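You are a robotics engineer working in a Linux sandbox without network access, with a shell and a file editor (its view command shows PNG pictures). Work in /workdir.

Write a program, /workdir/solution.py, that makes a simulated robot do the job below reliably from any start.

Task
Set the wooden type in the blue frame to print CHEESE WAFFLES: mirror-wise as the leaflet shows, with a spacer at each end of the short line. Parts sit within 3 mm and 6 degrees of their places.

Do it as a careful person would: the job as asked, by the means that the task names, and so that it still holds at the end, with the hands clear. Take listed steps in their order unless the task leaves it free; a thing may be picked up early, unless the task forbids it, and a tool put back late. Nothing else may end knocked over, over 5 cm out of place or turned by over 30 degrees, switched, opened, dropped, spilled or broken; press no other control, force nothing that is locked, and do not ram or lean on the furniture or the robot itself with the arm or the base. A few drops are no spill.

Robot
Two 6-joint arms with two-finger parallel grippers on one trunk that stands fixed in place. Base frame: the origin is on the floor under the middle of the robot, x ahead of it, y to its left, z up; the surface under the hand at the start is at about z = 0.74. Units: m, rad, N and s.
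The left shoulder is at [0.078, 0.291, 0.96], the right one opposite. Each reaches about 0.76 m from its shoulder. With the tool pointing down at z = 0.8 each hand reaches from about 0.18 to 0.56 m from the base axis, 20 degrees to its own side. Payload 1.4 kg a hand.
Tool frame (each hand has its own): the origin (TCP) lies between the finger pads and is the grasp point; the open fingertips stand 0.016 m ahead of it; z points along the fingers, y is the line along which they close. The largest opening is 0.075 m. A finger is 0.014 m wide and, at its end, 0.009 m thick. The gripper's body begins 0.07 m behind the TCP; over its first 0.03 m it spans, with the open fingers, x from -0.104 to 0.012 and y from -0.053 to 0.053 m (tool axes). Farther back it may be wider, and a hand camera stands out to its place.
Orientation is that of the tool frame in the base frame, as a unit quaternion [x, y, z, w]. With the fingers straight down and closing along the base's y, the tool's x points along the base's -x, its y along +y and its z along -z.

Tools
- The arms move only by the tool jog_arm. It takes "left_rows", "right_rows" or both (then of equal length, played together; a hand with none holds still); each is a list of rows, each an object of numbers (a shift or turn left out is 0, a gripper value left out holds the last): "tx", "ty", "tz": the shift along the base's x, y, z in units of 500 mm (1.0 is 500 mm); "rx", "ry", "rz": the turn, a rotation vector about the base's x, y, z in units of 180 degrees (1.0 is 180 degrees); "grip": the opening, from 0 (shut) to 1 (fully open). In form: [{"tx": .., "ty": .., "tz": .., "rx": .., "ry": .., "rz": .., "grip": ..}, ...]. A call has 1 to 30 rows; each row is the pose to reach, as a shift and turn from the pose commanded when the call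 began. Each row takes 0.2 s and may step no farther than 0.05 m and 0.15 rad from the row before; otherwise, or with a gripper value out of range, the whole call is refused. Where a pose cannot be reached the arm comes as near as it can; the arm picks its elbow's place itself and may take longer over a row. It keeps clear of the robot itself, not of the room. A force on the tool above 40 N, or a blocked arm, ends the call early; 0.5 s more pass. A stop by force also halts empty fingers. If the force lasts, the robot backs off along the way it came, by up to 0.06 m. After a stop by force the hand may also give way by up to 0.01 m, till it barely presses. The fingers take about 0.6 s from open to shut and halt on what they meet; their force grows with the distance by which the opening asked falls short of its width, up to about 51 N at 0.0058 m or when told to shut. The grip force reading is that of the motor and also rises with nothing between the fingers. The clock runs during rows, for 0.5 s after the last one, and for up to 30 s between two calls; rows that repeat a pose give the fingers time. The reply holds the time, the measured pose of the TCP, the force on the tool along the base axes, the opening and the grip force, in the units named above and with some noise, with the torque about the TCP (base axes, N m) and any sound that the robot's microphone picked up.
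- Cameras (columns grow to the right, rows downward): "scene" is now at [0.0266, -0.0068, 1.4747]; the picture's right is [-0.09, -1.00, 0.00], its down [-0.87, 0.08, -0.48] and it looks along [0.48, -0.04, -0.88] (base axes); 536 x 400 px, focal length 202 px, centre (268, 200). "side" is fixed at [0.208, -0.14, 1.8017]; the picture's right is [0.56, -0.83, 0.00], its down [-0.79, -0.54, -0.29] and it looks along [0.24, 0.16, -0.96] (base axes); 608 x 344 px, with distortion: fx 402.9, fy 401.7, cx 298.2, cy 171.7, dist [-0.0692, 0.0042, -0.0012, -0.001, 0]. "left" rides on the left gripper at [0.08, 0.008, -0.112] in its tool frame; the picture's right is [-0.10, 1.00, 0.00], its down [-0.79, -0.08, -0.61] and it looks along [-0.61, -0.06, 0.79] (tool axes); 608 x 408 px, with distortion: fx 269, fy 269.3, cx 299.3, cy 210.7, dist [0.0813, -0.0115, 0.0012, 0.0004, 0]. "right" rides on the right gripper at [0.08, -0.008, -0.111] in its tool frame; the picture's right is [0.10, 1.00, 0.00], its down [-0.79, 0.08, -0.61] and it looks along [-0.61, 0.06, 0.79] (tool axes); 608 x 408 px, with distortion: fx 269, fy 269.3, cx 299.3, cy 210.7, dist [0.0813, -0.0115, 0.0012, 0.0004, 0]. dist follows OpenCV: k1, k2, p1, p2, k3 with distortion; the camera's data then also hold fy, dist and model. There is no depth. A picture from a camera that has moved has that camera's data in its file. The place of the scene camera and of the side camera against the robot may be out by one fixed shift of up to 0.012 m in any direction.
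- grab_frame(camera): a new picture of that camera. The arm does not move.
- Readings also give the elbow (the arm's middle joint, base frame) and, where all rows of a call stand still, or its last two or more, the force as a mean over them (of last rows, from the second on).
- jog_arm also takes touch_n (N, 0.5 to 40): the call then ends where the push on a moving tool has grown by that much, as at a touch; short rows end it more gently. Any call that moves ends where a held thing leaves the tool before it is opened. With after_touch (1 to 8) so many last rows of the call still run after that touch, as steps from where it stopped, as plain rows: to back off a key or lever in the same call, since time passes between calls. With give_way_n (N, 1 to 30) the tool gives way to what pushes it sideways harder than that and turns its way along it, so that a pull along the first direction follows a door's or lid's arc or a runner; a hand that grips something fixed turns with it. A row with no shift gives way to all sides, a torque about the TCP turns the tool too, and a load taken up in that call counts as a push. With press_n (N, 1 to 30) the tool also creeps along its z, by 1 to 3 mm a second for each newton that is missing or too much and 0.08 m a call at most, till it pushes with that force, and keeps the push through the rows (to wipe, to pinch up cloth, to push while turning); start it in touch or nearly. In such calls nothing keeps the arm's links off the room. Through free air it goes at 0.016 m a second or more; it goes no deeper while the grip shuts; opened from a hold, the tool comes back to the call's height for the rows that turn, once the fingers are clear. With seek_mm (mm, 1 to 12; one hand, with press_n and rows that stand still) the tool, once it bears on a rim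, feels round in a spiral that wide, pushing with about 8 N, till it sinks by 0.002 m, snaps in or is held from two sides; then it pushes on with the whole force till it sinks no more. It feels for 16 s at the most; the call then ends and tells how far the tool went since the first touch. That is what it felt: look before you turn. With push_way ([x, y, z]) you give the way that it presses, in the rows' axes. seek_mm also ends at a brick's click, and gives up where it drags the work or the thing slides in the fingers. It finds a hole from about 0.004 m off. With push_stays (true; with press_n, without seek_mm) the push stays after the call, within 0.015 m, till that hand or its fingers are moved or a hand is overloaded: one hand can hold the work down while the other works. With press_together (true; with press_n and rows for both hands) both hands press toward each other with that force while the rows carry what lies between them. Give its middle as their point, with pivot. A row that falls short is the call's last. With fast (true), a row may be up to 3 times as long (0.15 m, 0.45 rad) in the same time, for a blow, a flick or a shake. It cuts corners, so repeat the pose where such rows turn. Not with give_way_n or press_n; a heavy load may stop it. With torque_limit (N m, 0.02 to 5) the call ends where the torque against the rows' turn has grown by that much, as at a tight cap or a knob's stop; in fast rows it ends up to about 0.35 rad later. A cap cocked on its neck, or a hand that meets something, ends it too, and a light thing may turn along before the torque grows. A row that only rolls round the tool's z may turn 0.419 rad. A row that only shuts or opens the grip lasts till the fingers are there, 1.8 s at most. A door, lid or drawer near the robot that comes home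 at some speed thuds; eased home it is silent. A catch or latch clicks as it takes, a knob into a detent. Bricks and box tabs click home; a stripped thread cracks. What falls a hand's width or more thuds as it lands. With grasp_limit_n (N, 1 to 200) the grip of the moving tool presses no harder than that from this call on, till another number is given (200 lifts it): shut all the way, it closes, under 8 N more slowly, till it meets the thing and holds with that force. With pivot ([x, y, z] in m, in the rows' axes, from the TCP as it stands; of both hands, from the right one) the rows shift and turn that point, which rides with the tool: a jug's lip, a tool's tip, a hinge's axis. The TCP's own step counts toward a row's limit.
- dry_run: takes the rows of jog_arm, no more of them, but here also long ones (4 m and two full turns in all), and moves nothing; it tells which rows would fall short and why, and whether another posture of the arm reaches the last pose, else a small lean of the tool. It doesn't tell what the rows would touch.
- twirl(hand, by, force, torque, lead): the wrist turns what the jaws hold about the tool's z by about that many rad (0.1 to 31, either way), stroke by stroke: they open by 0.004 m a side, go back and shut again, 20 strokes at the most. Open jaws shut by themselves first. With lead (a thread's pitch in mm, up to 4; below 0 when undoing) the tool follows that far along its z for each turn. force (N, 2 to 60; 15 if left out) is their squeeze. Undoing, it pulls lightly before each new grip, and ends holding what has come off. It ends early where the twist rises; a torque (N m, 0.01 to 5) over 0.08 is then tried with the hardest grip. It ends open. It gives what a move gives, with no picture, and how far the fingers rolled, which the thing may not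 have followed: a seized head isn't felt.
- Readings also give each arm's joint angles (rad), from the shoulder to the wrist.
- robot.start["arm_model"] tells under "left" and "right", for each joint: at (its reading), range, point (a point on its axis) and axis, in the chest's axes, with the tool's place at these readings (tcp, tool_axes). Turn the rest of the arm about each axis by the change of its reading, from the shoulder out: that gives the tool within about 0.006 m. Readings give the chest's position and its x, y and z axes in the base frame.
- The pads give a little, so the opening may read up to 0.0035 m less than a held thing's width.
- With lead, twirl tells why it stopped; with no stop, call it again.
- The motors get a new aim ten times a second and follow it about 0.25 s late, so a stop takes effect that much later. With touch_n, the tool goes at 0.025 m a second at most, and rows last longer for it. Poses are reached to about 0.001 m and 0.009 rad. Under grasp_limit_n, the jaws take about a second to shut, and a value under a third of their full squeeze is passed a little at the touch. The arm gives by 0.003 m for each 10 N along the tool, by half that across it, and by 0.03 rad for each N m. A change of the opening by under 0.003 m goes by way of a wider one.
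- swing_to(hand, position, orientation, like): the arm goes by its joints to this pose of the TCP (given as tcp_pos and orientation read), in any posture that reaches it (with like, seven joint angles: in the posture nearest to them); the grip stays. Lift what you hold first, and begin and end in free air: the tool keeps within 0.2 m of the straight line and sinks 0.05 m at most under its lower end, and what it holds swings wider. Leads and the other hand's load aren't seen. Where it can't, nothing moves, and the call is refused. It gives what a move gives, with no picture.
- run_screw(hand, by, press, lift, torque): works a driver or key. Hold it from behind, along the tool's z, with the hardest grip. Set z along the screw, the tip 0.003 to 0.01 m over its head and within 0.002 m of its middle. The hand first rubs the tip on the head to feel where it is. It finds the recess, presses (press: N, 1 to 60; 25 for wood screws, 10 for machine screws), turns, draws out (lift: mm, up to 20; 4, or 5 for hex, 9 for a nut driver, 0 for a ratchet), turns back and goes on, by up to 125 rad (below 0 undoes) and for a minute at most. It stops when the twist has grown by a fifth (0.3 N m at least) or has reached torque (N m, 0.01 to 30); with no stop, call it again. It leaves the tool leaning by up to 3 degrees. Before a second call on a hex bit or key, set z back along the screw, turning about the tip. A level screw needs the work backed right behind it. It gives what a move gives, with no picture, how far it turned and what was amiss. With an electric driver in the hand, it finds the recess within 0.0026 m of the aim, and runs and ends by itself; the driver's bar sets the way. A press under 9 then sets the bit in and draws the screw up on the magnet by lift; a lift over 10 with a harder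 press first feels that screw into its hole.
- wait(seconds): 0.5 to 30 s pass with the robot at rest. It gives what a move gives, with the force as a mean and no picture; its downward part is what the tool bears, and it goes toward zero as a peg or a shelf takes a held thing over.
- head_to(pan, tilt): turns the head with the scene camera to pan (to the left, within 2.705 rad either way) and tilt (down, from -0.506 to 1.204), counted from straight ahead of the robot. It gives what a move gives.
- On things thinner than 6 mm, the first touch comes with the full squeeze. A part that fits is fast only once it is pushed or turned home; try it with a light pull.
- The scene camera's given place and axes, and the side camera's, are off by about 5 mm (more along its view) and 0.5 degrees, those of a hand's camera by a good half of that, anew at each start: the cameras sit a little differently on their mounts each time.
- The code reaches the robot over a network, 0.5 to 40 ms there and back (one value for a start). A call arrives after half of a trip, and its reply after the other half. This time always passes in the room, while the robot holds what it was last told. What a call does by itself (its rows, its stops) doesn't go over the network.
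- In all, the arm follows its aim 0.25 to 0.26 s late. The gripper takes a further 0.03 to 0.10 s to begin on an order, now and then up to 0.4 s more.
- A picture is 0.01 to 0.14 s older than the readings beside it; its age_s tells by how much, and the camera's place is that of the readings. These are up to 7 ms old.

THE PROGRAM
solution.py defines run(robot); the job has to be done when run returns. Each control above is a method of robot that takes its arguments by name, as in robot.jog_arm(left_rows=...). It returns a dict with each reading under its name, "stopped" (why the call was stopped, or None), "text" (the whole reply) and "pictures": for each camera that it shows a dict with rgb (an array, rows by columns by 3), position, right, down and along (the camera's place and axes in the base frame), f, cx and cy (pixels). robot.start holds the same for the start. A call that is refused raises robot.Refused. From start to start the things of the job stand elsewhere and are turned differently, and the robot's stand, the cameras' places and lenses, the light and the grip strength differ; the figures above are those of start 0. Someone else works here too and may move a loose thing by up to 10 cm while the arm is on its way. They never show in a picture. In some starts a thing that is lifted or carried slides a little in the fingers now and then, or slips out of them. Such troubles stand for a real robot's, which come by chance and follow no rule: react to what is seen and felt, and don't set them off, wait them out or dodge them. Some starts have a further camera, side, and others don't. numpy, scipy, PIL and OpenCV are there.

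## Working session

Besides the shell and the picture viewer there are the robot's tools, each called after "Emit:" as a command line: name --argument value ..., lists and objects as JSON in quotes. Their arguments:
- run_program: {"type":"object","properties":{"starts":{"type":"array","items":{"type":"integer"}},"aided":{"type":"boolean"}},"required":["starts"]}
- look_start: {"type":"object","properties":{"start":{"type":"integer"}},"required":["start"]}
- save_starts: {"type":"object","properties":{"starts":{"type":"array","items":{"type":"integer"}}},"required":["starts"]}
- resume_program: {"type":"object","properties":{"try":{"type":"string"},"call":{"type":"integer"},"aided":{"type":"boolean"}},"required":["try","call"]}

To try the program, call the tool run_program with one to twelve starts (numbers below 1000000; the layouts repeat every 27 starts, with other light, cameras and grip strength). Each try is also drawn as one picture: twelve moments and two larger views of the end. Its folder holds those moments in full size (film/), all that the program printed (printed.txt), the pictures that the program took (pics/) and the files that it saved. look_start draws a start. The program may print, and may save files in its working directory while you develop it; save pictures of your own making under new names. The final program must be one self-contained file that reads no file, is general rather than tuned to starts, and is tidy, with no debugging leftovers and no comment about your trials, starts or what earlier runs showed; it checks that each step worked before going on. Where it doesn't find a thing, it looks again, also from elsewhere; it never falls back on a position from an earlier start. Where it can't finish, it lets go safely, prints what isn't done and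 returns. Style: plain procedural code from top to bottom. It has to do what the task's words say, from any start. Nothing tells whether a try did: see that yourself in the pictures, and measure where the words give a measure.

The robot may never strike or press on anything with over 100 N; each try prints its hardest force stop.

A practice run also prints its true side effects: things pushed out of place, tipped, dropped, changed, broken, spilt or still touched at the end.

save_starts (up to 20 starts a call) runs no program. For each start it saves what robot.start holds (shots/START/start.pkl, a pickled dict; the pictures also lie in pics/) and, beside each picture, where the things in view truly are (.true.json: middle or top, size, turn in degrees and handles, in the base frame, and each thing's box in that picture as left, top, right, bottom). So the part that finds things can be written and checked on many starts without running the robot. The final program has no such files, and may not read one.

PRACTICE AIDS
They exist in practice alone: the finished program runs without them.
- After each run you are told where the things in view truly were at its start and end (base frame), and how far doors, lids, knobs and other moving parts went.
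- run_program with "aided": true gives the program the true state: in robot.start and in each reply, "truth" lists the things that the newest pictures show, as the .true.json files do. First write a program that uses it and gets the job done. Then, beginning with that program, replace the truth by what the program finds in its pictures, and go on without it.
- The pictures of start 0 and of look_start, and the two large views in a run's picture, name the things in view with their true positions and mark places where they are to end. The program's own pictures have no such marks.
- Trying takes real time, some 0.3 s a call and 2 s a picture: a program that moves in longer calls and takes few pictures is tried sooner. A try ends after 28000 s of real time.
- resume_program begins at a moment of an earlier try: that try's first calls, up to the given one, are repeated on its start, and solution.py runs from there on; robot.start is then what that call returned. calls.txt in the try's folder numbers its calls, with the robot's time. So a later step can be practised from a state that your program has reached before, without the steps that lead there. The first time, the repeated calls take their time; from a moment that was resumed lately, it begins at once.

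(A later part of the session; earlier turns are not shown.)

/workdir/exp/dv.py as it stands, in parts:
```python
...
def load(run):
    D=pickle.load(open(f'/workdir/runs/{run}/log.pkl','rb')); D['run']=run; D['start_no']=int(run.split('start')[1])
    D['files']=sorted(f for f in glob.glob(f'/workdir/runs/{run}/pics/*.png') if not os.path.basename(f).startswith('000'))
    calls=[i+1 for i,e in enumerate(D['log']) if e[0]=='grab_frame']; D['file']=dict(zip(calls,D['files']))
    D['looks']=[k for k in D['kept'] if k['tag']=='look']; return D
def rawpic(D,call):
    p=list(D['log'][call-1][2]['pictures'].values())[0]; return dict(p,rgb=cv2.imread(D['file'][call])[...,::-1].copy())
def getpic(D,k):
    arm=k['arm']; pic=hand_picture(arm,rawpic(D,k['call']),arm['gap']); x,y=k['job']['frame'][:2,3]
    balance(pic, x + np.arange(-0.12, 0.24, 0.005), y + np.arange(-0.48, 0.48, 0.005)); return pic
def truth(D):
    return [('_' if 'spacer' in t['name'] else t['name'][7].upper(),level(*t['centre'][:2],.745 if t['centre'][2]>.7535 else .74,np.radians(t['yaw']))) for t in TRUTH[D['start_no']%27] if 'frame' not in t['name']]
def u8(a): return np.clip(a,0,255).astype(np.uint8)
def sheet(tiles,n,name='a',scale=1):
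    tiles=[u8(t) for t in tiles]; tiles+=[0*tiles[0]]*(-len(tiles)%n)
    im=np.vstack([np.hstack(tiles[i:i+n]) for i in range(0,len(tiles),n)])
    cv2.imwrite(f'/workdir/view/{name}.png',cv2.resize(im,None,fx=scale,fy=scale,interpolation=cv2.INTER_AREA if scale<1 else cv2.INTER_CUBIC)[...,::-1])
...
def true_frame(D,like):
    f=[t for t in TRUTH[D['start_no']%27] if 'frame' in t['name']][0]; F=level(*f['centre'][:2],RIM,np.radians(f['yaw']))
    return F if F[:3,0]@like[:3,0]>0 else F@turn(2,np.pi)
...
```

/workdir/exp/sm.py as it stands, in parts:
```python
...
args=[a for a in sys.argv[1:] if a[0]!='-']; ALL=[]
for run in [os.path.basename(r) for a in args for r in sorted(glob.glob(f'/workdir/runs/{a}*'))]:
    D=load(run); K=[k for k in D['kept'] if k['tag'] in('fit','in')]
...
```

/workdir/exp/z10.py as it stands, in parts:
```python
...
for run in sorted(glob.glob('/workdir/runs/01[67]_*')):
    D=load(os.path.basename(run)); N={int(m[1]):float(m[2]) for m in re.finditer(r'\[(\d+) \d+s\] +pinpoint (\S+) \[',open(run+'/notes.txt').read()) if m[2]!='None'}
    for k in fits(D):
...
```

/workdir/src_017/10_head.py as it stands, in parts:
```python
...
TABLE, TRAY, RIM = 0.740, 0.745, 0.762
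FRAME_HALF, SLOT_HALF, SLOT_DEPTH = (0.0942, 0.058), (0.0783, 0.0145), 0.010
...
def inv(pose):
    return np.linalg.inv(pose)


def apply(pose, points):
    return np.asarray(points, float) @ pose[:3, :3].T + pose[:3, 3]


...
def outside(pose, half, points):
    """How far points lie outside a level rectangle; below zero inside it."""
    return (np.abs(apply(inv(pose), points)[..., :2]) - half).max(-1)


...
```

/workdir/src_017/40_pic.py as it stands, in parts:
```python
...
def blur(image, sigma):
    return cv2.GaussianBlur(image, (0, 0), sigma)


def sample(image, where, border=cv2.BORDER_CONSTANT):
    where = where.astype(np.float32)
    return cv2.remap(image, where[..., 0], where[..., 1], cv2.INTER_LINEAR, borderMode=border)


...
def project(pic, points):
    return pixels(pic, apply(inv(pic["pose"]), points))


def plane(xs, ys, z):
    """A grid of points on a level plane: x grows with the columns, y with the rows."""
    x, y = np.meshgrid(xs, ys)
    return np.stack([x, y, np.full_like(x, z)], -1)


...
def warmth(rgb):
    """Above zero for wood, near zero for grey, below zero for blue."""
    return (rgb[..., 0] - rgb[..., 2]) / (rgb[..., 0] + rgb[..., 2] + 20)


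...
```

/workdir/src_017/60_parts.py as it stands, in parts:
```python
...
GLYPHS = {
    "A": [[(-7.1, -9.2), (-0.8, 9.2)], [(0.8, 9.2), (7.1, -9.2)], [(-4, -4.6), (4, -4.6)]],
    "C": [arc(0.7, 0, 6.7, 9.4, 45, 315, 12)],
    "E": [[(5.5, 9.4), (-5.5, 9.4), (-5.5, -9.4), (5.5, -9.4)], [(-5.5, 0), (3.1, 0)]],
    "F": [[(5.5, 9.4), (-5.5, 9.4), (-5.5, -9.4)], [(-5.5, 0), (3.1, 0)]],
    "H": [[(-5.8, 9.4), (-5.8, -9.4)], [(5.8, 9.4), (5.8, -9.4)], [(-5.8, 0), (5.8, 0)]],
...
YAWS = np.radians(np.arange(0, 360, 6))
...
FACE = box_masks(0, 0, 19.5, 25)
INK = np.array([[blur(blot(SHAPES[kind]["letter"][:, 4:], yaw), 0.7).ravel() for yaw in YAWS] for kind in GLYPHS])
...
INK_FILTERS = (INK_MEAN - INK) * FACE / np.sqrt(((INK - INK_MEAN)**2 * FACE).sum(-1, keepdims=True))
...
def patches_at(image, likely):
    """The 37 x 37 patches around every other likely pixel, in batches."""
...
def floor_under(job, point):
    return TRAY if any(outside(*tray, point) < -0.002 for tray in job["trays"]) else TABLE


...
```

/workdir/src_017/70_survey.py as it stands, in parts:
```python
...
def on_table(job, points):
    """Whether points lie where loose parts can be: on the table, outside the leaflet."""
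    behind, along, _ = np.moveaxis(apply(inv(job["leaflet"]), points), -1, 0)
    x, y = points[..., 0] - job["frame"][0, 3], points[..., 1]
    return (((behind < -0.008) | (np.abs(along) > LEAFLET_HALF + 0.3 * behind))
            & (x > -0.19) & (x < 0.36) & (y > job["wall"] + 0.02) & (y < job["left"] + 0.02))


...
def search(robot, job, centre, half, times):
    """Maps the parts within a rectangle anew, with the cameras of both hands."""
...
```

View /workdir/view/a.png

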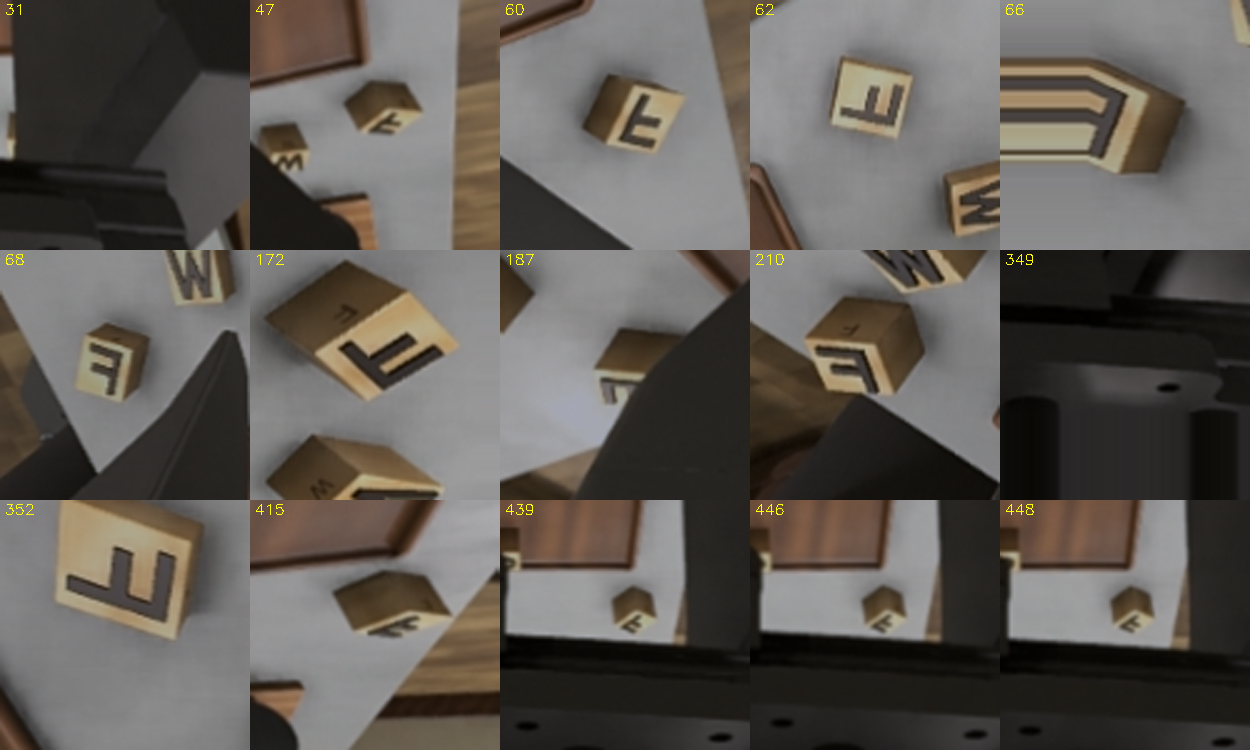

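```bash
cd /workdir/exp; cat > z12.py <<'E'
from dv import *
import re
def hits2(view,usable):
    hits=[]
    warm=(warmth(view)>0.04)&(view[...,1]>0.68*view[...,0])&(view[...,0]>55)
    for rows, columns, patches in patches_at(view[..., 0], usable & (cv2.blur(np.float32(warm), (19, 19)) > 0.2)):
        deviation = np.sqrt(np.maximum(patches**2 @ FACE.T - (patches @ FACE.T)**2, 0) + 60)
        scores = (patches @ INK_FILTERS.reshape(-1, 37 * 37).T).reshape(len(rows), -1, len(YAWS)) / deviation[:, None]
        for i in np.flatnonzero(scores.max((1, 2)) > .78):
            kind, yaw = np.unravel_index(scores[i].argmax(), scores[i].shape)
            colours = view[rows[i] - 18:rows[i] + 19, columns[i] - 18:columns[i] + 19].reshape(-1, 3)
            ink, wood = (np.average(colours, 0, FACE[yaw] * part) for part in (INK[kind, yaw] > 0.7, INK[kind, yaw] < 0.1))
            hits.append((scores[i].max(), list(GLYPHS)[kind], columns[i], rows[i], YAWS[yaw],wood,ink))
    return hits
OUT=[]
for run in [r for a in sys.argv[2:] for r in sorted(glob.glob(f'/workdir/runs/{a}*'))]:
    D=load(os.path.basename(run)); m=[k for k in D['kept'] if k['tag']=='map'][0]
    cal=int(re.search(r'\[(\d+) \d+s\] calibrated',open(run+'/notes.txt').read())[1])
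    for k in D['looks']:
        if not cal<k['call']<=m['call']: continue
        pic=getpic(D,k); job=k['job']; centre=job['frame'][:2,3]+(0.07,0); half=(.26,.52)
        xs, ys = (np.arange(c - h, c + h, 0.001) for c, h in zip(centre, half)); points = plane(xs, ys, RIM + 0.002)
        where, eye = project(pic, points), pic["pose"][:3, 3]; view = sample(pic["rgb"], where)
        usable = (cv2.blur(sample(pic["free"], where), (25, 25)) > 0.96) & on_table(job, points)
        usable &= np.hypot(*np.meshgrid(xs - eye[0], ys - eye[1])) < max(1.25 * (eye[2] - RIM), 0.17)
        usable &= outside(job["frame"], FRAME_HALF, points) > 0.003
        E=true_frame(D,job['frame'])@inv(job['frame']); got=[]; TR=truth(D)
        raw=sample(rawpic(D,k['call'])['rgb'].astype(np.float32),where)
        for h in sorted(hits2(view,usable),key=lambda h:-h[0]):
            p=points[h[3],h[2]]
            if any(np.linalg.norm(p-g)<.021 for g in got): continue
            got.append(p); q=apply(E,p); t=min(TR,key=lambda t:np.linalg.norm(t[1][:2,3]-q[:2])); d=np.linalg.norm(t[1][:2,3]-q[:2])
            OUT.append(dict(run=D['run'],call=k['call'],kind=h[1],score=h[0],wood=h[5],ink=h[6],d=d,true=t[0],p=p,raw=raw[h[3]-9:h[3]+10,h[2]-9:h[2]+10].reshape(-1,3).max(0),tile=u8(view[max(h[3]-25,0):h[3]+25,max(h[2]-25,0):h[2]+25]),tray=floor_under(job,p)==TRAY))
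pickle.dump(OUT,open(sys.argv[1],'wb'))
E
(timeout 560 python3 z12.py h1.pkl 018 016_start3 &  timeout 560 python3 z12.py h2.pkl 017 016_start4; wait); python3 - <<'E'
from dv import *
H=pickle.load(open('h1.pkl','rb'))+pickle.load(open('h2.pkl','rb'))
ok=[h for h in H if h['d']<.02 and h['true']==h['kind']]; spare=[h for h in H if h['d']>=.02 and h['kind'] in 'OPU' and h['tray']]
bad=[h for h in H if not any(h is o for o in ok+spare)]
w=lambda h:float(warmth(h['wood']))
print(len(ok),len(spare),len(bad))
print('ok warmth',np.percentile([w(h) for h in ok],[0,.5,1,2,5,10,50,100]).round(3),'ink',np.percentile([h['ink'][0]/h['wood'][0] for h in ok],[50,90,99,100]),'g/r',np.percentile([h['wood'][1]/h['wood'][0] for h in ok],[0,1,50,99,100]))
for h in sorted(ok,key=w)[:12]: print(h['run'],h['call'],h['kind'],round(h['score'],2),round(w(h),3),h['wood'].round(),h['raw'].round())
print('bad')
B=sorted([h for h in bad if h['score']>.81 and w(h)>.04],key=w)
for h in B[:40]: print(h['run'],h['call'],h['kind'],h['true'],round(h['d']*1e3),round(h['score'],2),round(w(h),3),round(h['ink'][0]/h['wood'][0],2),h['wood'].round())
print(len(B)); sheet([cv2.resize(h['tile'],(100,100)) for h in B[:60]],12)
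E
```

```text
bash:  7454 Killed                     timeout 560 python3 z12.py h2.pkl 017 016_start4
Traceback (most recent call last):
  File "<stdin>", line 2, in <module>
FileNotFoundError: [Errno 2] No such file or directory: 'h1.pkl'
```

View /workdir/view/a.png

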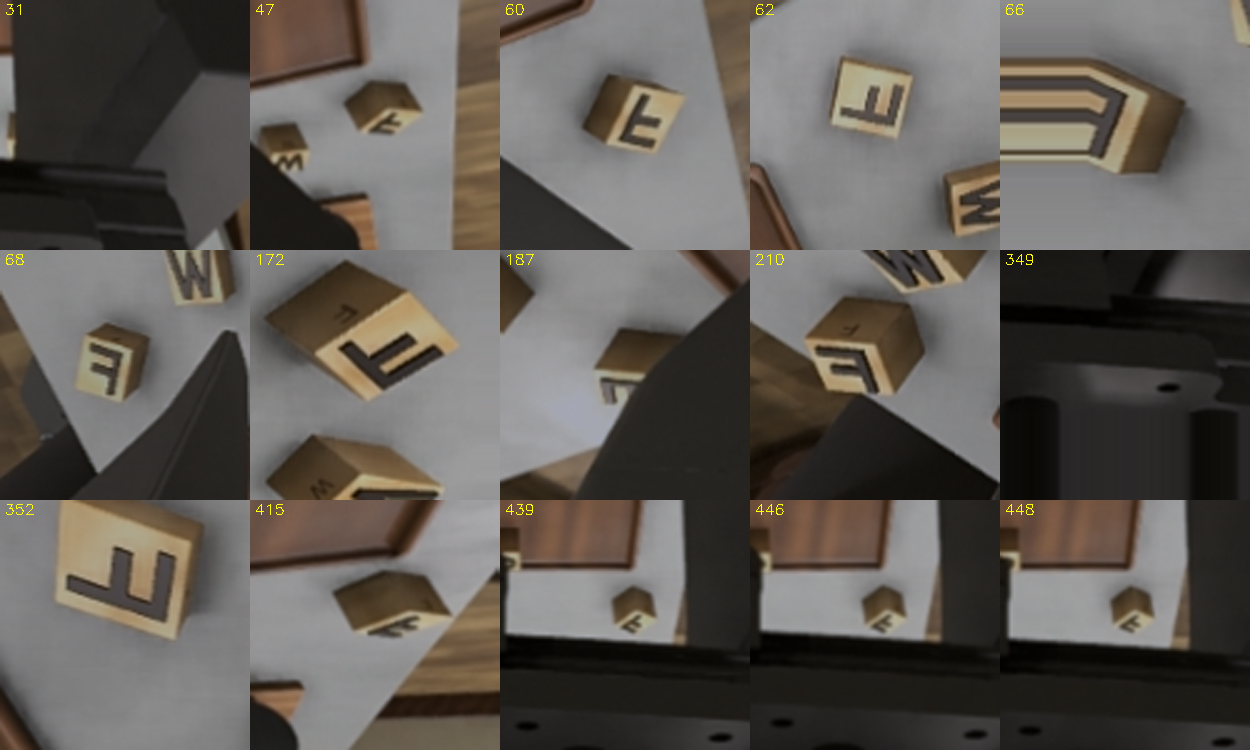

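```bash
cd /workdir/exp; sed -i 's/p=points\[h\[3\],h\[2\]\]/p=points[h[3],h[2]].copy()/' z12.py; export OMP_NUM_THREADS=1 OPENBLAS_NUM_THREADS=1; time (timeout 560 python3 z12.py h1.pkl 018 &  timeout 560 python3 z12.py h2.pkl 017; wait); cat > z13.py <<'E'
from dv import *
H=pickle.load(open('h1.pkl','rb'))+pickle.load(open('h2.pkl','rb'))
ok=[h for h in H if h['d']<.02 and h['true']==h['kind']]; spare=[h for h in H if h['d']>=.02 and h['kind'] in 'OPU' and h['tray']]
ids={id(o) for o in ok+spare}; bad=[h for h in H if id(h) not in ids]
w=lambda h:float(warmth(h['wood']))
print(len(ok),len(spare),len(bad))
print('ok warmth',np.percentile([w(h) for h in ok],[0,.5,1,2,5,10,50,100]).round(3),'ink',np.percentile([h['ink'][0]/h['wood'][0] for h in ok],[50,90,99,100]),'g/r',np.percentile([h['wood'][1]/h['wood'][0] for h in ok],[0,1,50,99,100]),'score',np.percentile([h['score'] for h in ok],[0,1,5,50]))
for h in sorted(ok,key=w)[:12]: print(h['run'],h['call'],h['kind'],round(h['score'],2),round(w(h),3),h['wood'].round(),h['raw'].round())
print('bad')
B=sorted([h for h in bad if h['score']>.81 and w(h)>.04],key=w)
for h in B[:40]: print(h['run'],h['call'],h['kind'],h['true'],round(h['d']*1e3),round(h['score'],2),round(w(h),3),round(h['ink'][0]/h['wood'][0],2),h['wood'].round())
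print(len(B)); sheet([cv2.resize(h['tile'],(100,100)) for h in B[:60]],12)
E
python3 z13.py
```

```text
1232 308 152
ok warmth [0.09 0.12 0.14 0.15 0.17 0.18 0.21 0.27] ink [0.46 0.55 0.63 0.66] g/r [0.78 0.8  0.83 0.93 0.98] score [0.8  0.82 0.86 0.91]
018_start50 68 A 0.92 0.093 [159. 155. 130.] [255. 255. 226.]
018_start46 68 W 0.93 0.097 [157. 151. 128.] [255. 255. 210.]
018_start50 62 A 0.92 0.098 [161. 155. 130.] [255. 254. 214.]
018_start46 70 E 0.9 0.099 [157. 151. 127.] [255. 255. 214.]
018_start46 68 F 0.94 0.109 [158. 152. 125.] [255. 255. 218.]
018_start46 62 F 0.92 0.114 [177. 168. 139.] [255. 255. 205.]
018_start50 66 A 0.89 0.114 [158. 148. 123.] [255. 247. 211.]
018_start46 45 L 0.94 0.116 [203. 191. 159.] [255. 247. 194.]
017_start45 45 E 0.81 0.119 [162. 152. 125.] [255. 253. 192.]
018_start46 66 W 0.87 0.124 [168. 156. 128.] [255. 248. 205.]
018_start50 68 E 0.88 0.128 [154. 143. 117.] [255. 254. 212.]
018_start50 62 E 0.92 0.132 [159. 148. 120.] [255. 251. 210.]
bad
017_start66 70 L E 81 0.86 0.109 0.45 [113.  94.  89.]
017_start91 51 L F 56 0.82 0.112 0.42 [126. 105.  98.]
018_start47 49 L C 61 0.82 0.116 0.43 [129. 107. 100.]
018_start41 45 L _ 59 0.84 0.117 0.37 [116.  96.  90.]
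017_start76 51 L L 82 0.82 0.118 0.49 [120. 100.  92.]
018_start46 45 L _ 98 0.83 0.119 0.35 [128. 107.  99.]
018_start46 51 L S 104 0.82 0.12 0.5 [115.  96.  88.]
017_start29 43 L S 40 0.84 0.121 0.37 [117.  96.  90.]
018_start50 64 L _ 54 0.82 0.123 0.52 [117.  98.  89.]
017_start59 60 L E 53 0.84 0.123 0.48 [101.  84.  77.]
018_start30 45 L S 52 0.85 0.124 0.33 [145. 120. 110.]
017_start63 66 L E 59 0.85 0.124 0.46 [110.  91.  84.]
017_start70 49 L H 69 0.82 0.125 0.42 [112.  92.  85.]
017_start59 45 L _ 28 0.83 0.125 0.34 [105.  86.  79.]
017_start66 43 L _ 59 0.86 0.126 0.34 [127. 103.  96.]
017_start76 68 L E 64 0.86 0.126 0.44 [106.  88.  80.]
018_start38 60 L W 47 0.85 0.128 0.52 [104.  85.  78.]
018_start33 51 L L 55 0.83 0.128 0.49 [116.  95.  87.]
017_start76 47 L F 59 0.85 0.128 0.37 [130. 106.  98.]
017_start63 49 L F 74 0.83 0.13 0.44 [101.  82.  75.]
017_start29 58 L E 103 0.84 0.131 0.49 [97. 80. 72.]
018_start40 47 L E 43 0.87 0.133 0.32 [119.  97.  89.]
018_start34 64 L W 118 0.85 0.134 0.51 [99. 81. 73.]
018_start46 60 L F 71 0.86 0.134 0.46 [108.  89.  80.]
018_start48 58 L F 39 0.86 0.136 0.49 [106.  86.  78.]
017_start45 45 L _ 45 0.83 0.136 0.47 [102.  83.  75.]
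017_start29 56 L E 100 0.87 0.137 0.47 [95. 77. 70.]
017_start59 51 L _ 35 0.85 0.137 0.45 [104.  84.  76.]
018_start47 64 L W 64 0.86 0.138 0.42 [110.  90.  81.]
018_start33 66 L _ 99 0.81 0.138 0.56 [116.  94.  85.]
017_start59 58 L E 51 0.87 0.139 0.46 [95. 77. 69.]
017_start76 62 L E 69 0.83 0.14 0.49 [102.  83.  74.]
018_start34 58 L E 120 0.84 0.14 0.51 [99. 80. 72.]
018_start41 51 L L 77 0.83 0.141 0.47 [119.  95.  87.]
017_start69 39 L E 51 0.83 0.142 0.41 [103.  83.  75.]
018_start40 45 L E 42 0.83 0.142 0.35 [107.  86.  78.]
017_start64 60 L E 75 0.85 0.142 0.46 [105.  84.  76.]
018_start69 39 L E 50 0.84 0.143 0.4 [105.  84.  76.]
018_start48 43 L _ 136 0.84 0.144 0.35 [108.  86.  78.]
017_start70 58 L E 96 0.82 0.144 0.52 [97. 78. 70.]
69
real	4m57.379s
user	9m22.293s
sys	0m5.965s
```

```bash
cd /workdir/exp; cat >> z13.py <<'E'
y=lambda h:float((h['wood'][1]-h['wood'][2])/(h['wood'][1]+h['wood'][2]+20))
print('YY ok',np.percentile([y(h) for h in ok],[0,.5,1,2,5,10,50,100]).round(3))
print('YY bad',[(round(y(h),3),round(float(h['score']),2),h['kind']) for h in sorted(B,key=y)[-32:]])
print('YY bad all',len([h for h in bad if y(h)>.06 and h['score']>.78]))
B=sorted([h for h in B if y(h)>.06],key=y)
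sheet([cv2.resize(h['tile'],(100,100)) for h in B[:60]],12)
E
python3 z13.py | grep YY; grep -n "woody\|warmth(" ../src/*.py | cut -c1-170
```

```text
YY ok [0.08 0.09 0.09 0.1  0.1  0.11 0.13 0.17]
YY bad [(0.047, 0.87, 'L'), (0.047, 0.82, 'L'), (0.047, 0.83, 'L'), (0.047, 0.85, 'L'), (0.047, 0.86, 'L'), (0.047, 0.83, 'L'), (0.048, 0.85, 'L'), (0.048, 0.85, 'L'), (0.048, 0.82, 'L'), (0.049, 0.85, 'L'), (0.051, 0.86, 'L'), (0.051, 0.82, 'L'), (0.052, 0.82, 'L'), (0.052, 0.85, 'L'), (0.054, 0.83, 'L'), (0.055, 0.82, 'L'), (0.055, 0.82, 'L'), (0.055, 0.83, 'L'), (0.056, 0.81, 'L'), (0.057, 0.84, 'L'), (0.06, 0.82, 'L'), (0.061, 0.85, 'L'), (0.062, 0.82, 'L'), (0.062, 0.83, 'L'), (0.063, 0.82, 'L'), (0.064, 0.83, 'L'), (0.064, 0.84, 'L'), (0.064, 0.82, 'L'), (0.064, 0.82, 'L'), (0.071, 0.82, 'L'), (0.075, 0.83, 'L'), (0.128, 0.88, 'H')]
YY bad all 39
../src/40_pic.py:60:def warmth(rgb):
../src/50_frame.py:16:    blue = (np.clip((-warmth(pic["rgb"]) - 0.05) / 0.1, 0, 1) * pic["free"]).astype(np.float32)
../src/50_frame.py:48:        bare = cv2.erode(np.float32((np.abs(bright - 112) < 45) & (np.abs(warmth(view)) < 0.12)), np.ones((1, 5)))
../src/50_frame.py:82:    brown = np.uint8(warmth(smooth) > 0.08)
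../src/60_parts.py:77:def woody(rgb):
../src/60_parts.py:78:    return (warmth(rgb) > 0.1) & (rgb[..., 1] > 0.68 * rgb[..., 0]) & (rgb[..., 0] > 55)
../src/60_parts.py:93:    for rows, columns, patches in patches_at(view[..., 0], usable & (cv2.blur(np.float32(woody(view)), (19, 19)) > 0.2)):
../src/60_parts.py:100:            if woody(wood) and warmth(wood) > 0.17 and ink[0] < 0.75 * wood[0]:
../src/60_parts.py:109:    plain = (np.abs(warmth(blur(view, 2))) < 0.11) & (view[..., 0] > 95)
../src/60_parts.py:233:    return ((np.abs(warmth(colours) - 0.03) < 0.13) & (colours[..., 1] > 45)).mean(-1)
```

View /workdir/view/a.png

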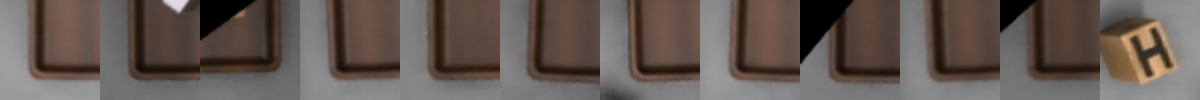

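```bash
cd /workdir; ls; wc -l src/*; cat src/60_parts.py
```

```text
build.py
bx.sh
exp
pics
runs
shots
solution.py
src
src_016
src_017
start0
view
  104 src/10_head.py
  168 src/20_arm.py
   79 src/30_room.py
  124 src/40_pic.py
  193 src/50_frame.py
  288 src/60_parts.py
   66 src/70_survey.py
  199 src/75_plan.py
  390 src/80_handle.py
   22 src/90_run.py
 1633 total

# ---------------------------------------------------------------- the type

def arc(x, y, wide, tall, first, last, pieces):
    return [(x + wide * np.cos(a), y + tall * np.sin(a)) for a in np.radians(np.linspace(first, last, pieces + 1))]


# The middle lines of the letters' strokes (mm), as they print. O, P and U are spare type.
GLYPHS = {
    "A": [[(-7.1, -9.2), (-0.8, 9.2)], [(0.8, 9.2), (7.1, -9.2)], [(-4, -4.6), (4, -4.6)]],
    "C": [arc(0.7, 0, 6.7, 9.4, 45, 315, 12)],
    "E": [[(5.5, 9.4), (-5.5, 9.4), (-5.5, -9.4), (5.5, -9.4)], [(-5.5, 0), (3.1, 0)]],
    "F": [[(5.5, 9.4), (-5.5, 9.4), (-5.5, -9.4)], [(-5.5, 0), (3.1, 0)]],
    "H": [[(-5.8, 9.4), (-5.8, -9.4)], [(5.8, 9.4), (5.8, -9.4)], [(-5.8, 0), (5.8, 0)]],
    "L": [[(-5.5, 9.4), (-5.5, -9.4), (5.5, -9.4)]],
    "O": [arc(0, 0, 6.7, 9.4, 0, 360, 16)],
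    "P": [[(-5.5, -9.4), (-5.5, 9.4)] + arc(0.6, 4.2, 5.2, 5.2, 90, -90, 7) + [(-5.5, -1)]],
    "S": [arc(0, 4.8, 5.3, 4.6, 35, 255, 7) + arc(0, -4.8, 5.3, 4.6, 75, -145, 7)],
    "U": [[(-6, 9.4)] + arc(0, -3, 6, 6.4, 180, 360, 7) + [(6, 9.4)]],
    "W": [[(-7.8, 9.2), (-4.3, -9.2)], [(-3.9, -9.2), (0, 7), (3.9, -9.2)], [(4.3, -9.2), (7.8, 9.2)]],
}
EITHER_WAY = "HS_"
FACES = [(1, 3, 7, 5), (0, 2, 6, 4), (2, 3, 7, 6), (0, 1, 5, 4), (4, 5, 7, 6), (0, 1, 3, 2)]
NORMALS = np.array([(1, 0, 0), (-1, 0, 0), (0, 1, 0), (0, -1, 0), (0, 0, 1), (0, 0, -1)])
FINE = 4


def make_shape(size, lines):
    """A part's corners, and its mirrored letter as a set of prisms."""
    corners = np.array([(x, y, z) for z in (0, 1) for y in (-0.5, 0.5) for x in (-0.5, 0.5)]) * size
    prisms, stretch = [], 1.17
    for line in lines:
        points = np.array(line) * (-1e-3, 1e-3 / stretch)
            along = (b - a) / np.linalg.norm(b - a) * 0.00165
            across, cap = along[::-1] * (-1, 1), along * (1 if np.linalg.norm(b - a) > 0.005 else 0.3)
            quad = np.array([a - cap + across, b + cap + across, b + cap - across, a - cap - across]) * (1, stretch)
            prisms.append([(x, y, z) for z in (size[2], size[2] + RELIEF) for x, y in quad])
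    return dict(size=size, height=size[2] + RELIEF * len(lines[:1]), corners=corners,
                letter=np.array(prisms).reshape(-1, 8, 3))


SHAPES = {"_": make_shape(SPACER, []), **{kind: make_shape(BLOCK, lines) for kind, lines in GLYPHS.items()}}


def blot(polygons, yaw):
    """Polygons, turned by yaw, drawn on a 37 x 37 grid of millimetres."""
    image = np.zeros((37 * FINE, 37 * FINE), np.float32)
    for polygon in polygons:
        at = (apply(turn(2, yaw), polygon)[:, :2] * 1000 + 18.5) * FINE - 0.5
        cv2.fillConvexPoly(image, np.round(at * 16).astype(np.int32), 1, shift=4)
    return cv2.resize(image, (37, 37), interpolation=cv2.INTER_AREA)


YAWS = np.radians(np.arange(0, 360, 6))


def box_masks(x, y, wide, tall):
    """A rectangle (mm) at every yaw, as weights that take the mean over it."""
    corners = [((x + sx * wide / 2) / 1000, (y + sy * tall / 2) / 1000, 0) for sx, sy in ((1, 1), (-1, 1), (-1, -1), (1, -1))]
    masks = np.array([blot([corners], yaw).ravel() for yaw in YAWS])
    return masks / masks.sum(1, keepdims=True)


FACE = box_masks(0, 0, 19.5, 25)
INK = np.array([[blur(blot(SHAPES[kind]["letter"][:, 4:], yaw), 0.7).ravel() for yaw in YAWS] for kind in GLYPHS])
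INK_MEAN = (INK * FACE).sum(-1, keepdims=True)
INK_FILTERS = (INK_MEAN - INK) * FACE / np.sqrt(((INK - INK_MEAN)**2 * FACE).sum(-1, keepdims=True))
SPACER_FACE = plane(np.linspace(-0.003, 0.003, 3), np.linspace(-0.011, 0.011, 8), SPACER[2]).reshape(-1, 3)
SPACER_TOP = box_masks(0, 0, 7.5, 24)[:30]
SPACER_STEPS = np.array(
    [box_masks(3.3 * s, 0, 2, 22) - box_masks(7.7 * s, 0, 2, 22) for s in (1, -1)]
    + [box_masks(0, 11.6 * s, 7, 2) - box_masks(0, 16.4 * s, 7, 2) for s in (1, -1)]
    + [box_masks(7.7 * s, 0, 2, 22) - box_masks(12 * s, 0, 2, 22) for s in (1, -1)])[:, :30]


def woody(rgb):
    return (warmth(rgb) > 0.1) & (rgb[..., 1] > 0.68 * rgb[..., 0]) & (rgb[..., 0] > 55)


def patches_at(image, likely):
    """The 37 x 37 patches around every other likely pixel, in batches."""
    chequer = np.indices(likely.shape).sum(0) % 2 == 0
    rows, columns = np.nonzero((likely & chequer)[18:-18, 18:-18])
    windows = np.lib.stride_tricks.sliding_window_view(np.ascontiguousarray(image), (37, 37))
    for first in range(0, len(rows), 2000):
        r, c = rows[first:first + 2000], columns[first:first + 2000]
        yield r + 18, c + 18, windows[r, c].reshape(len(r), -1)


def letter_hits(view, usable, least=0.81):
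    hits = []
    for rows, columns, patches in patches_at(view[..., 0], usable & (cv2.blur(np.float32(woody(view)), (19, 19)) > 0.2)):
        deviation = np.sqrt(np.maximum(patches**2 @ FACE.T - (patches @ FACE.T)**2, 0) + 60)
        scores = (patches @ INK_FILTERS.reshape(-1, 37 * 37).T).reshape(len(rows), -1, len(YAWS)) / deviation[:, None]
        for i in np.flatnonzero(scores.max((1, 2)) > least):
            kind, yaw = np.unravel_index(scores[i].argmax(), scores[i].shape)
            colours = view[rows[i] - 18:rows[i] + 19, columns[i] - 18:columns[i] + 19].reshape(-1, 3)
            ink, wood = (np.average(colours, 0, FACE[yaw] * part) for part in (INK[kind, yaw] > 0.7, INK[kind, yaw] < 0.1))
            if woody(wood) and warmth(wood) > 0.17 and ink[0] < 0.75 * wood[0]:
                hits.append((scores[i].max(), list(GLYPHS)[kind], columns[i], rows[i], YAWS[yaw]))
    return hits


def spacer_hits(view, usable):
    """A spacer's top is an even, grey or white rectangle, brighter than what borders it on all four sides."""
    bright, hits = np.log(view[..., 0] + 0.3 * view[..., 2] + 20), []
    ridge = cv2.morphologyEx(blur(bright, 1.5), cv2.MORPH_TOPHAT, np.ones((19, 19), np.uint8))
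    plain = (np.abs(warmth(blur(view, 2))) < 0.11) & (view[..., 0] > 95)
    for rows, columns, patches in patches_at(bright, usable & plain & (cv2.erode(ridge, np.ones((5, 5))) > 0.04)):
        steps = (patches @ SPACER_STEPS.reshape(-1, 37 * 37).T).reshape(len(rows), 6, -1)
        steps = np.minimum(steps[:, :4].min(1), 1.5 * (steps[:, :2] - steps[:, 4:]).min(1))
        uneven = np.sqrt(np.maximum(patches**2 @ SPACER_TOP.T - (patches @ SPACER_TOP.T)**2, 0))
        scores = steps / (np.abs(steps) + uneven + 0.015)
        hits += [(scores[i].max(), "_", columns[i], rows[i], YAWS[scores[i].argmax()])
                 for i in np.flatnonzero(scores.max(1) > 0.62)]
    return hits


def read_parts(job, pic, centre, half):
    """The loose, upright parts that a picture shows around a centre."""
    xs, ys = (np.arange(c - h, c + h, 0.001) for c, h in zip(centre, half))
    points = plane(xs, ys, RIM + 0.002)
    where, eye = project(pic, points), pic["pose"][:3, 3]
    view = sample(pic["rgb"], where)
    usable = (cv2.blur(sample(pic["free"], where), (25, 25)) > 0.96) & on_table(job, points)
    usable &= np.hypot(*np.meshgrid(xs - eye[0], ys - eye[1])) < max(1.25 * (eye[2] - RIM), 0.17)
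    usable &= outside(job["frame"], FRAME_HALF, points) > 0.003
    against_table = on_table(job, eye + (points - eye) * (eye[2] - TABLE) / (eye[2] - RIM))
    hits, parts = sorted(spacer_hits(view, usable & against_table)) + sorted(letter_hits(view, usable)), []
    for score, kind, column, row, yaw in hits[::-1]:
        top = points[row, column]
        if all(np.linalg.norm(top - part["top"]) > 0.021 for part in parts):
            doubt = np.interp(score, (0.66, 0.7, 0.85), (15, 0.6, 0))
            parts.append(dict(kind=kind, score=score, doubt=doubt, top=top, yaw=yaw))
    for part in parts:
        floor = floor_under(job, part["top"])
        ray = part.pop("top") - eye
        top = eye + ray * (floor + SHAPES[part["kind"]]["height"] - eye[2]) / ray[2]
        part["pose"] = level(top[0], top[1], floor, part.pop("yaw"))
    return parts


def floor_under(job, point):
    return TRAY if any(outside(*tray, point) < -0.002 for tray in job["trays"]) else TABLE


def draw(pic, shape, pose, box):
    """Numbers the part's faces, its letter's flanks and its letter's top, FINE times finer than the picture."""
    left, top, width, height = box
    labels = np.zeros((height * FINE, width * FINE), np.uint8)
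    corners, prisms = (np.round(((pixels(pic, apply(pose, shape[key])) - (left, top) + 0.5) * FINE - 0.5) * 16)
                       .astype(np.int32) for key in ("corners", "letter"))
    eye = inv(pose)[:3, 3]
    for index, face in enumerate(FACES):
        if (eye - shape["corners"][face[0]]) @ NORMALS[index] > 0:
            cv2.fillConvexPoly(labels, corners[list(face)], index + 1, shift=4)
    if eye[2] > shape["size"][2]:
        for prism in prisms:
            cv2.fillConvexPoly(labels, cv2.convexHull(prism), 7, shift=4)
        for prism in prisms:
            cv2.fillConvexPoly(labels, prism[4:], 8, shift=4)
    return labels


def shrink(image, sigma):
    return blur(cv2.resize(image, None, fx=1 / FINE, fy=1 / FINE, interpolation=cv2.INTER_AREA), sigma)


def compare(pic, shape, pose, soft):
    """Colours a drawing of the part from the picture, and tells what the drawing leaves unexplained."""
    at, pad = pixels(pic, apply(pose, shape["corners"])), int(8 + 3 * soft)
    low = np.maximum(np.floor(at.min(0)).astype(int) - pad, 0)
    high = np.minimum(np.ceil(at.max(0)).astype(int) + pad, pic["free"].shape[::-1])
    if (high - low).min() < 2 * pad or (high - low).max() > 260:
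        return None
    box, cut = (*low, *(high - low)), np.s_[low[1]:high[1], low[0]:high[0]]
    image, sigma = blur(pic["rgb"][cut], max(soft, 0.1)), np.hypot(soft, 0.6)
    labels = draw(pic, shape, pose, box)
    shown = 1 + np.flatnonzero(np.bincount(labels.ravel())[1:] > 20)
    if not len(shown):
        return None
    cover = np.stack([shrink(np.float32(labels == label), sigma) for label in shown], -1)
    inside = cover.sum(-1)
    if (inside * pic["free"][cut]).sum() < 0.4 * inside.sum():
        return None
    outside = np.float32(blur(inside, 1 + soft / 2) < 0.03) + np.float32(1e-6)
    ground = blur(image * outside[..., None], 2.5 + soft) / blur(outside, 2.5 + soft)[..., None]
    weight = ((blur(inside, 1) > 0.03) * pic["free"][cut]).ravel()
    flat = cover.reshape(inside.size, -1)
    slopes = [(flat * (ramp[:, None] - ramp @ flat / flat.sum(0)))[:, shown < 7]
              for ramp in np.indices(inside.shape).reshape(2, -1) / 30]
    basis, target = np.hstack([flat] + slopes), (image - ground * (1 - inside)[..., None]).reshape(-1, 3)
    damping = np.diag(np.r_[np.full(len(shown), 0.01), np.full(basis.shape[1] - len(shown), 0.5)])
    colours = np.linalg.solve((basis.T * weight) @ basis + damping, (basis.T * weight) @ target)
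    palette = np.zeros((256, 1, 4), np.float32)
    palette[shown, 0] = np.c_[colours[:len(shown)], np.ones(len(shown))]

    def paint(other):
        painted = shrink(cv2.LUT(cv2.merge([draw(pic, shape, other, box)] * 4), palette), sigma)
        return (painted[..., :3] + ground * (1 - painted[..., 3:])).reshape(-1, 3)

    return dict(miss=target - basis @ colours, weight=weight, paint=paint, palette=palette[:9, 0, :3],
                bare=(image - ground).reshape(-1, 3))


def fit_part(pic, kind, guess, spread, softs=(2, 1.2, 0.6, 0, 0)):
    """Moves a part from a guessed pose till its drawing matches the picture. The spread says how far
    it may be off, along and about its own axes."""
    shape, x, spread = SHAPES[kind], np.zeros(6), np.array(spread)
    top = shift(0, 0, shape["size"][2])
    start = inv(pic["pose"]) @ guess @ top
    nudges = np.diag(np.repeat((0.002, 0.1), 3) * start[2, 3])
    for soft in softs:
        match = compare(pic, shape, start @ twist(x) @ inv(top), soft)
        if match is None:
            return None
        slopes = np.stack([(match["paint"](start @ twist(x + nudge) @ inv(top))
                            - match["paint"](start @ twist(x - nudge) @ inv(top))) / (2 * nudge.sum())
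                           for nudge in nudges], -1)
        error, weight = (match["miss"]**2).sum(1), match["weight"]
        noise = 6 * max(np.median(error[weight > 0]), 12)
        weighted = (slopes * (weight / (noise + error) / (1 + soft**2))[:, None, None]).reshape(-1, 6)
        information = weighted.T @ slopes.reshape(-1, 6) + np.diag(spread**-2.0)
        x = x + np.linalg.solve(information, weighted.T @ match["miss"].ravel() - x / spread**2)
    explained = 1 - error @ weight / ((match["bare"]**2).sum(1) @ weight + 1)
    return dict(pose=pic["pose"] @ start @ twist(x) @ inv(top), explained=explained, palette=match["palette"])


def metal_share(pic, points):
    """The share of each set of points, along the last axis but one, that shows as bare metal."""
    colours = sample(pic["rgb"], project(pic, points))
    return ((np.abs(warmth(colours) - 0.03) < 0.13) & (colours[..., 1] > 45)).mean(-1)


def match_spacer(pic, expected):
    """The pose near an expected one at which a spacer's metal top and visible edges show best, and how well."""
    corners, eye = SHAPES["_"]["corners"], (inv(expected) @ pic["pose"])[:3, 3]
    towards = [(eye - corners[face[0]]) @ normal / np.linalg.norm(eye) for face, normal in zip(FACES, NORMALS)]
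    pairs = sorted({tuple(sorted(pair)) for face, share in zip(FACES, towards) if share > 0.25
                    for pair in zip(face, face[1:] + face[:1])})
    points = np.array([np.linspace(corners[a], corners[b], 10)[1:-1] for a, b in pairs])
    on_top = np.array([a >= 4 for a, _ in pairs])
    bright = blur(np.log(pic["rgb"].mean(2) + 20), 0.7)
    slopes = np.dstack(np.gradient(bright)[::-1]) * pic["free"][..., None]
    span, best = np.arange(-0.012, 0.0121, 0.0005), (0, expected)
    shifts = plane(span, span, 0).reshape(-1, 1, 3)
    for yaw in np.arange(-0.32, 0.321, 0.04):
        at = project(pic, apply(expected, shifts[:, None] + apply(turn(2, yaw), points)))
        along = at[len(at) // 2, :, -1] - at[len(at) // 2, :, 0]
        length = np.linalg.norm(along, axis=1)
        across, weights = along[:, ::-1] * (1, -1) / length[:, None], length**0.5 * (0.5 + 0.5 * on_top)
        steps = np.abs((sample(slopes, at.reshape(len(at), -1, 2)).reshape(at.shape).mean(2) * across).sum(-1))
        scores = np.exp(np.log(steps / (steps + 0.02) + 0.05) @ weights / weights.sum())
        scores *= metal_share(pic, apply(expected, shifts + apply(turn(2, yaw), SPACER_FACE)))**2
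        if scores.max() > best[0]:
            best = scores.max(), expected @ level(*shifts[scores.argmax(), 0], yaw)
    return best


def pinpoint(pic, kind, expected):
    """Measures a part that should stand within a centimetre of a pose; None if it does not show there."""
    if kind == "_":
        score, pose = match_spacer(pic, shift(0, 0, -0.002) @ expected)
        note("  pinpoint", round(score, 2), (step(pose, expected)[[0, 1, 2, 5]] * 1e3).round())
        return pose if score > 0.62 else None
    span, hits = np.arange(-32, 33) / 1000, []
    for z in (-0.006, 0, 0.005):
        view = sample(pic["rgb"], project(pic, apply(expected, plane(span, span, SHAPES[kind]["height"] + z))))
        hits += [hit + (z,) for hit in letter_hits(view, np.ones(view.shape[:2], bool), 0.72)]
    if not hits or max(hits)[1] != kind:
        return None
    _, _, column, row, yaw, z = max(hits)
    yaw = max(yaw + np.array(ways_round(kind)), key=np.cos)
    fit = fit_part(pic, kind, expected @ level(span[column], span[row], z, yaw), (0.004, 0.004, 0.003, 0.005, 0.005, 0.1))
    note("  pinpoint", fit and round(fit["explained"], 2), fit and (step(fit["pose"], expected)[[0, 1, 2, 5]] * 1e3).round())
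    if fit is None or fit["explained"] < 0.6:
        return None
    bevel = 0.007 * (pic["pose"] - fit["pose"])[:3, 3]
    return level(*fit["pose"][:3, 3] + bevel, heading(fit["pose"]))


def hide(pic, kind, pose):
    """A copy of the picture with a part masked out."""
    cover = np.zeros(pic["free"].shape, np.uint8)
    corners = project(pic, apply(pose, SHAPES[kind]["corners"] * (1, 1, 1.07)))
    cv2.fillConvexPoly(cover, cv2.convexHull(corners.astype(np.int32)), 1)
    return dict(pic, free=pic["free"] * (1 - cv2.dilate(cover, np.ones((5, 5), np.uint8))))
```

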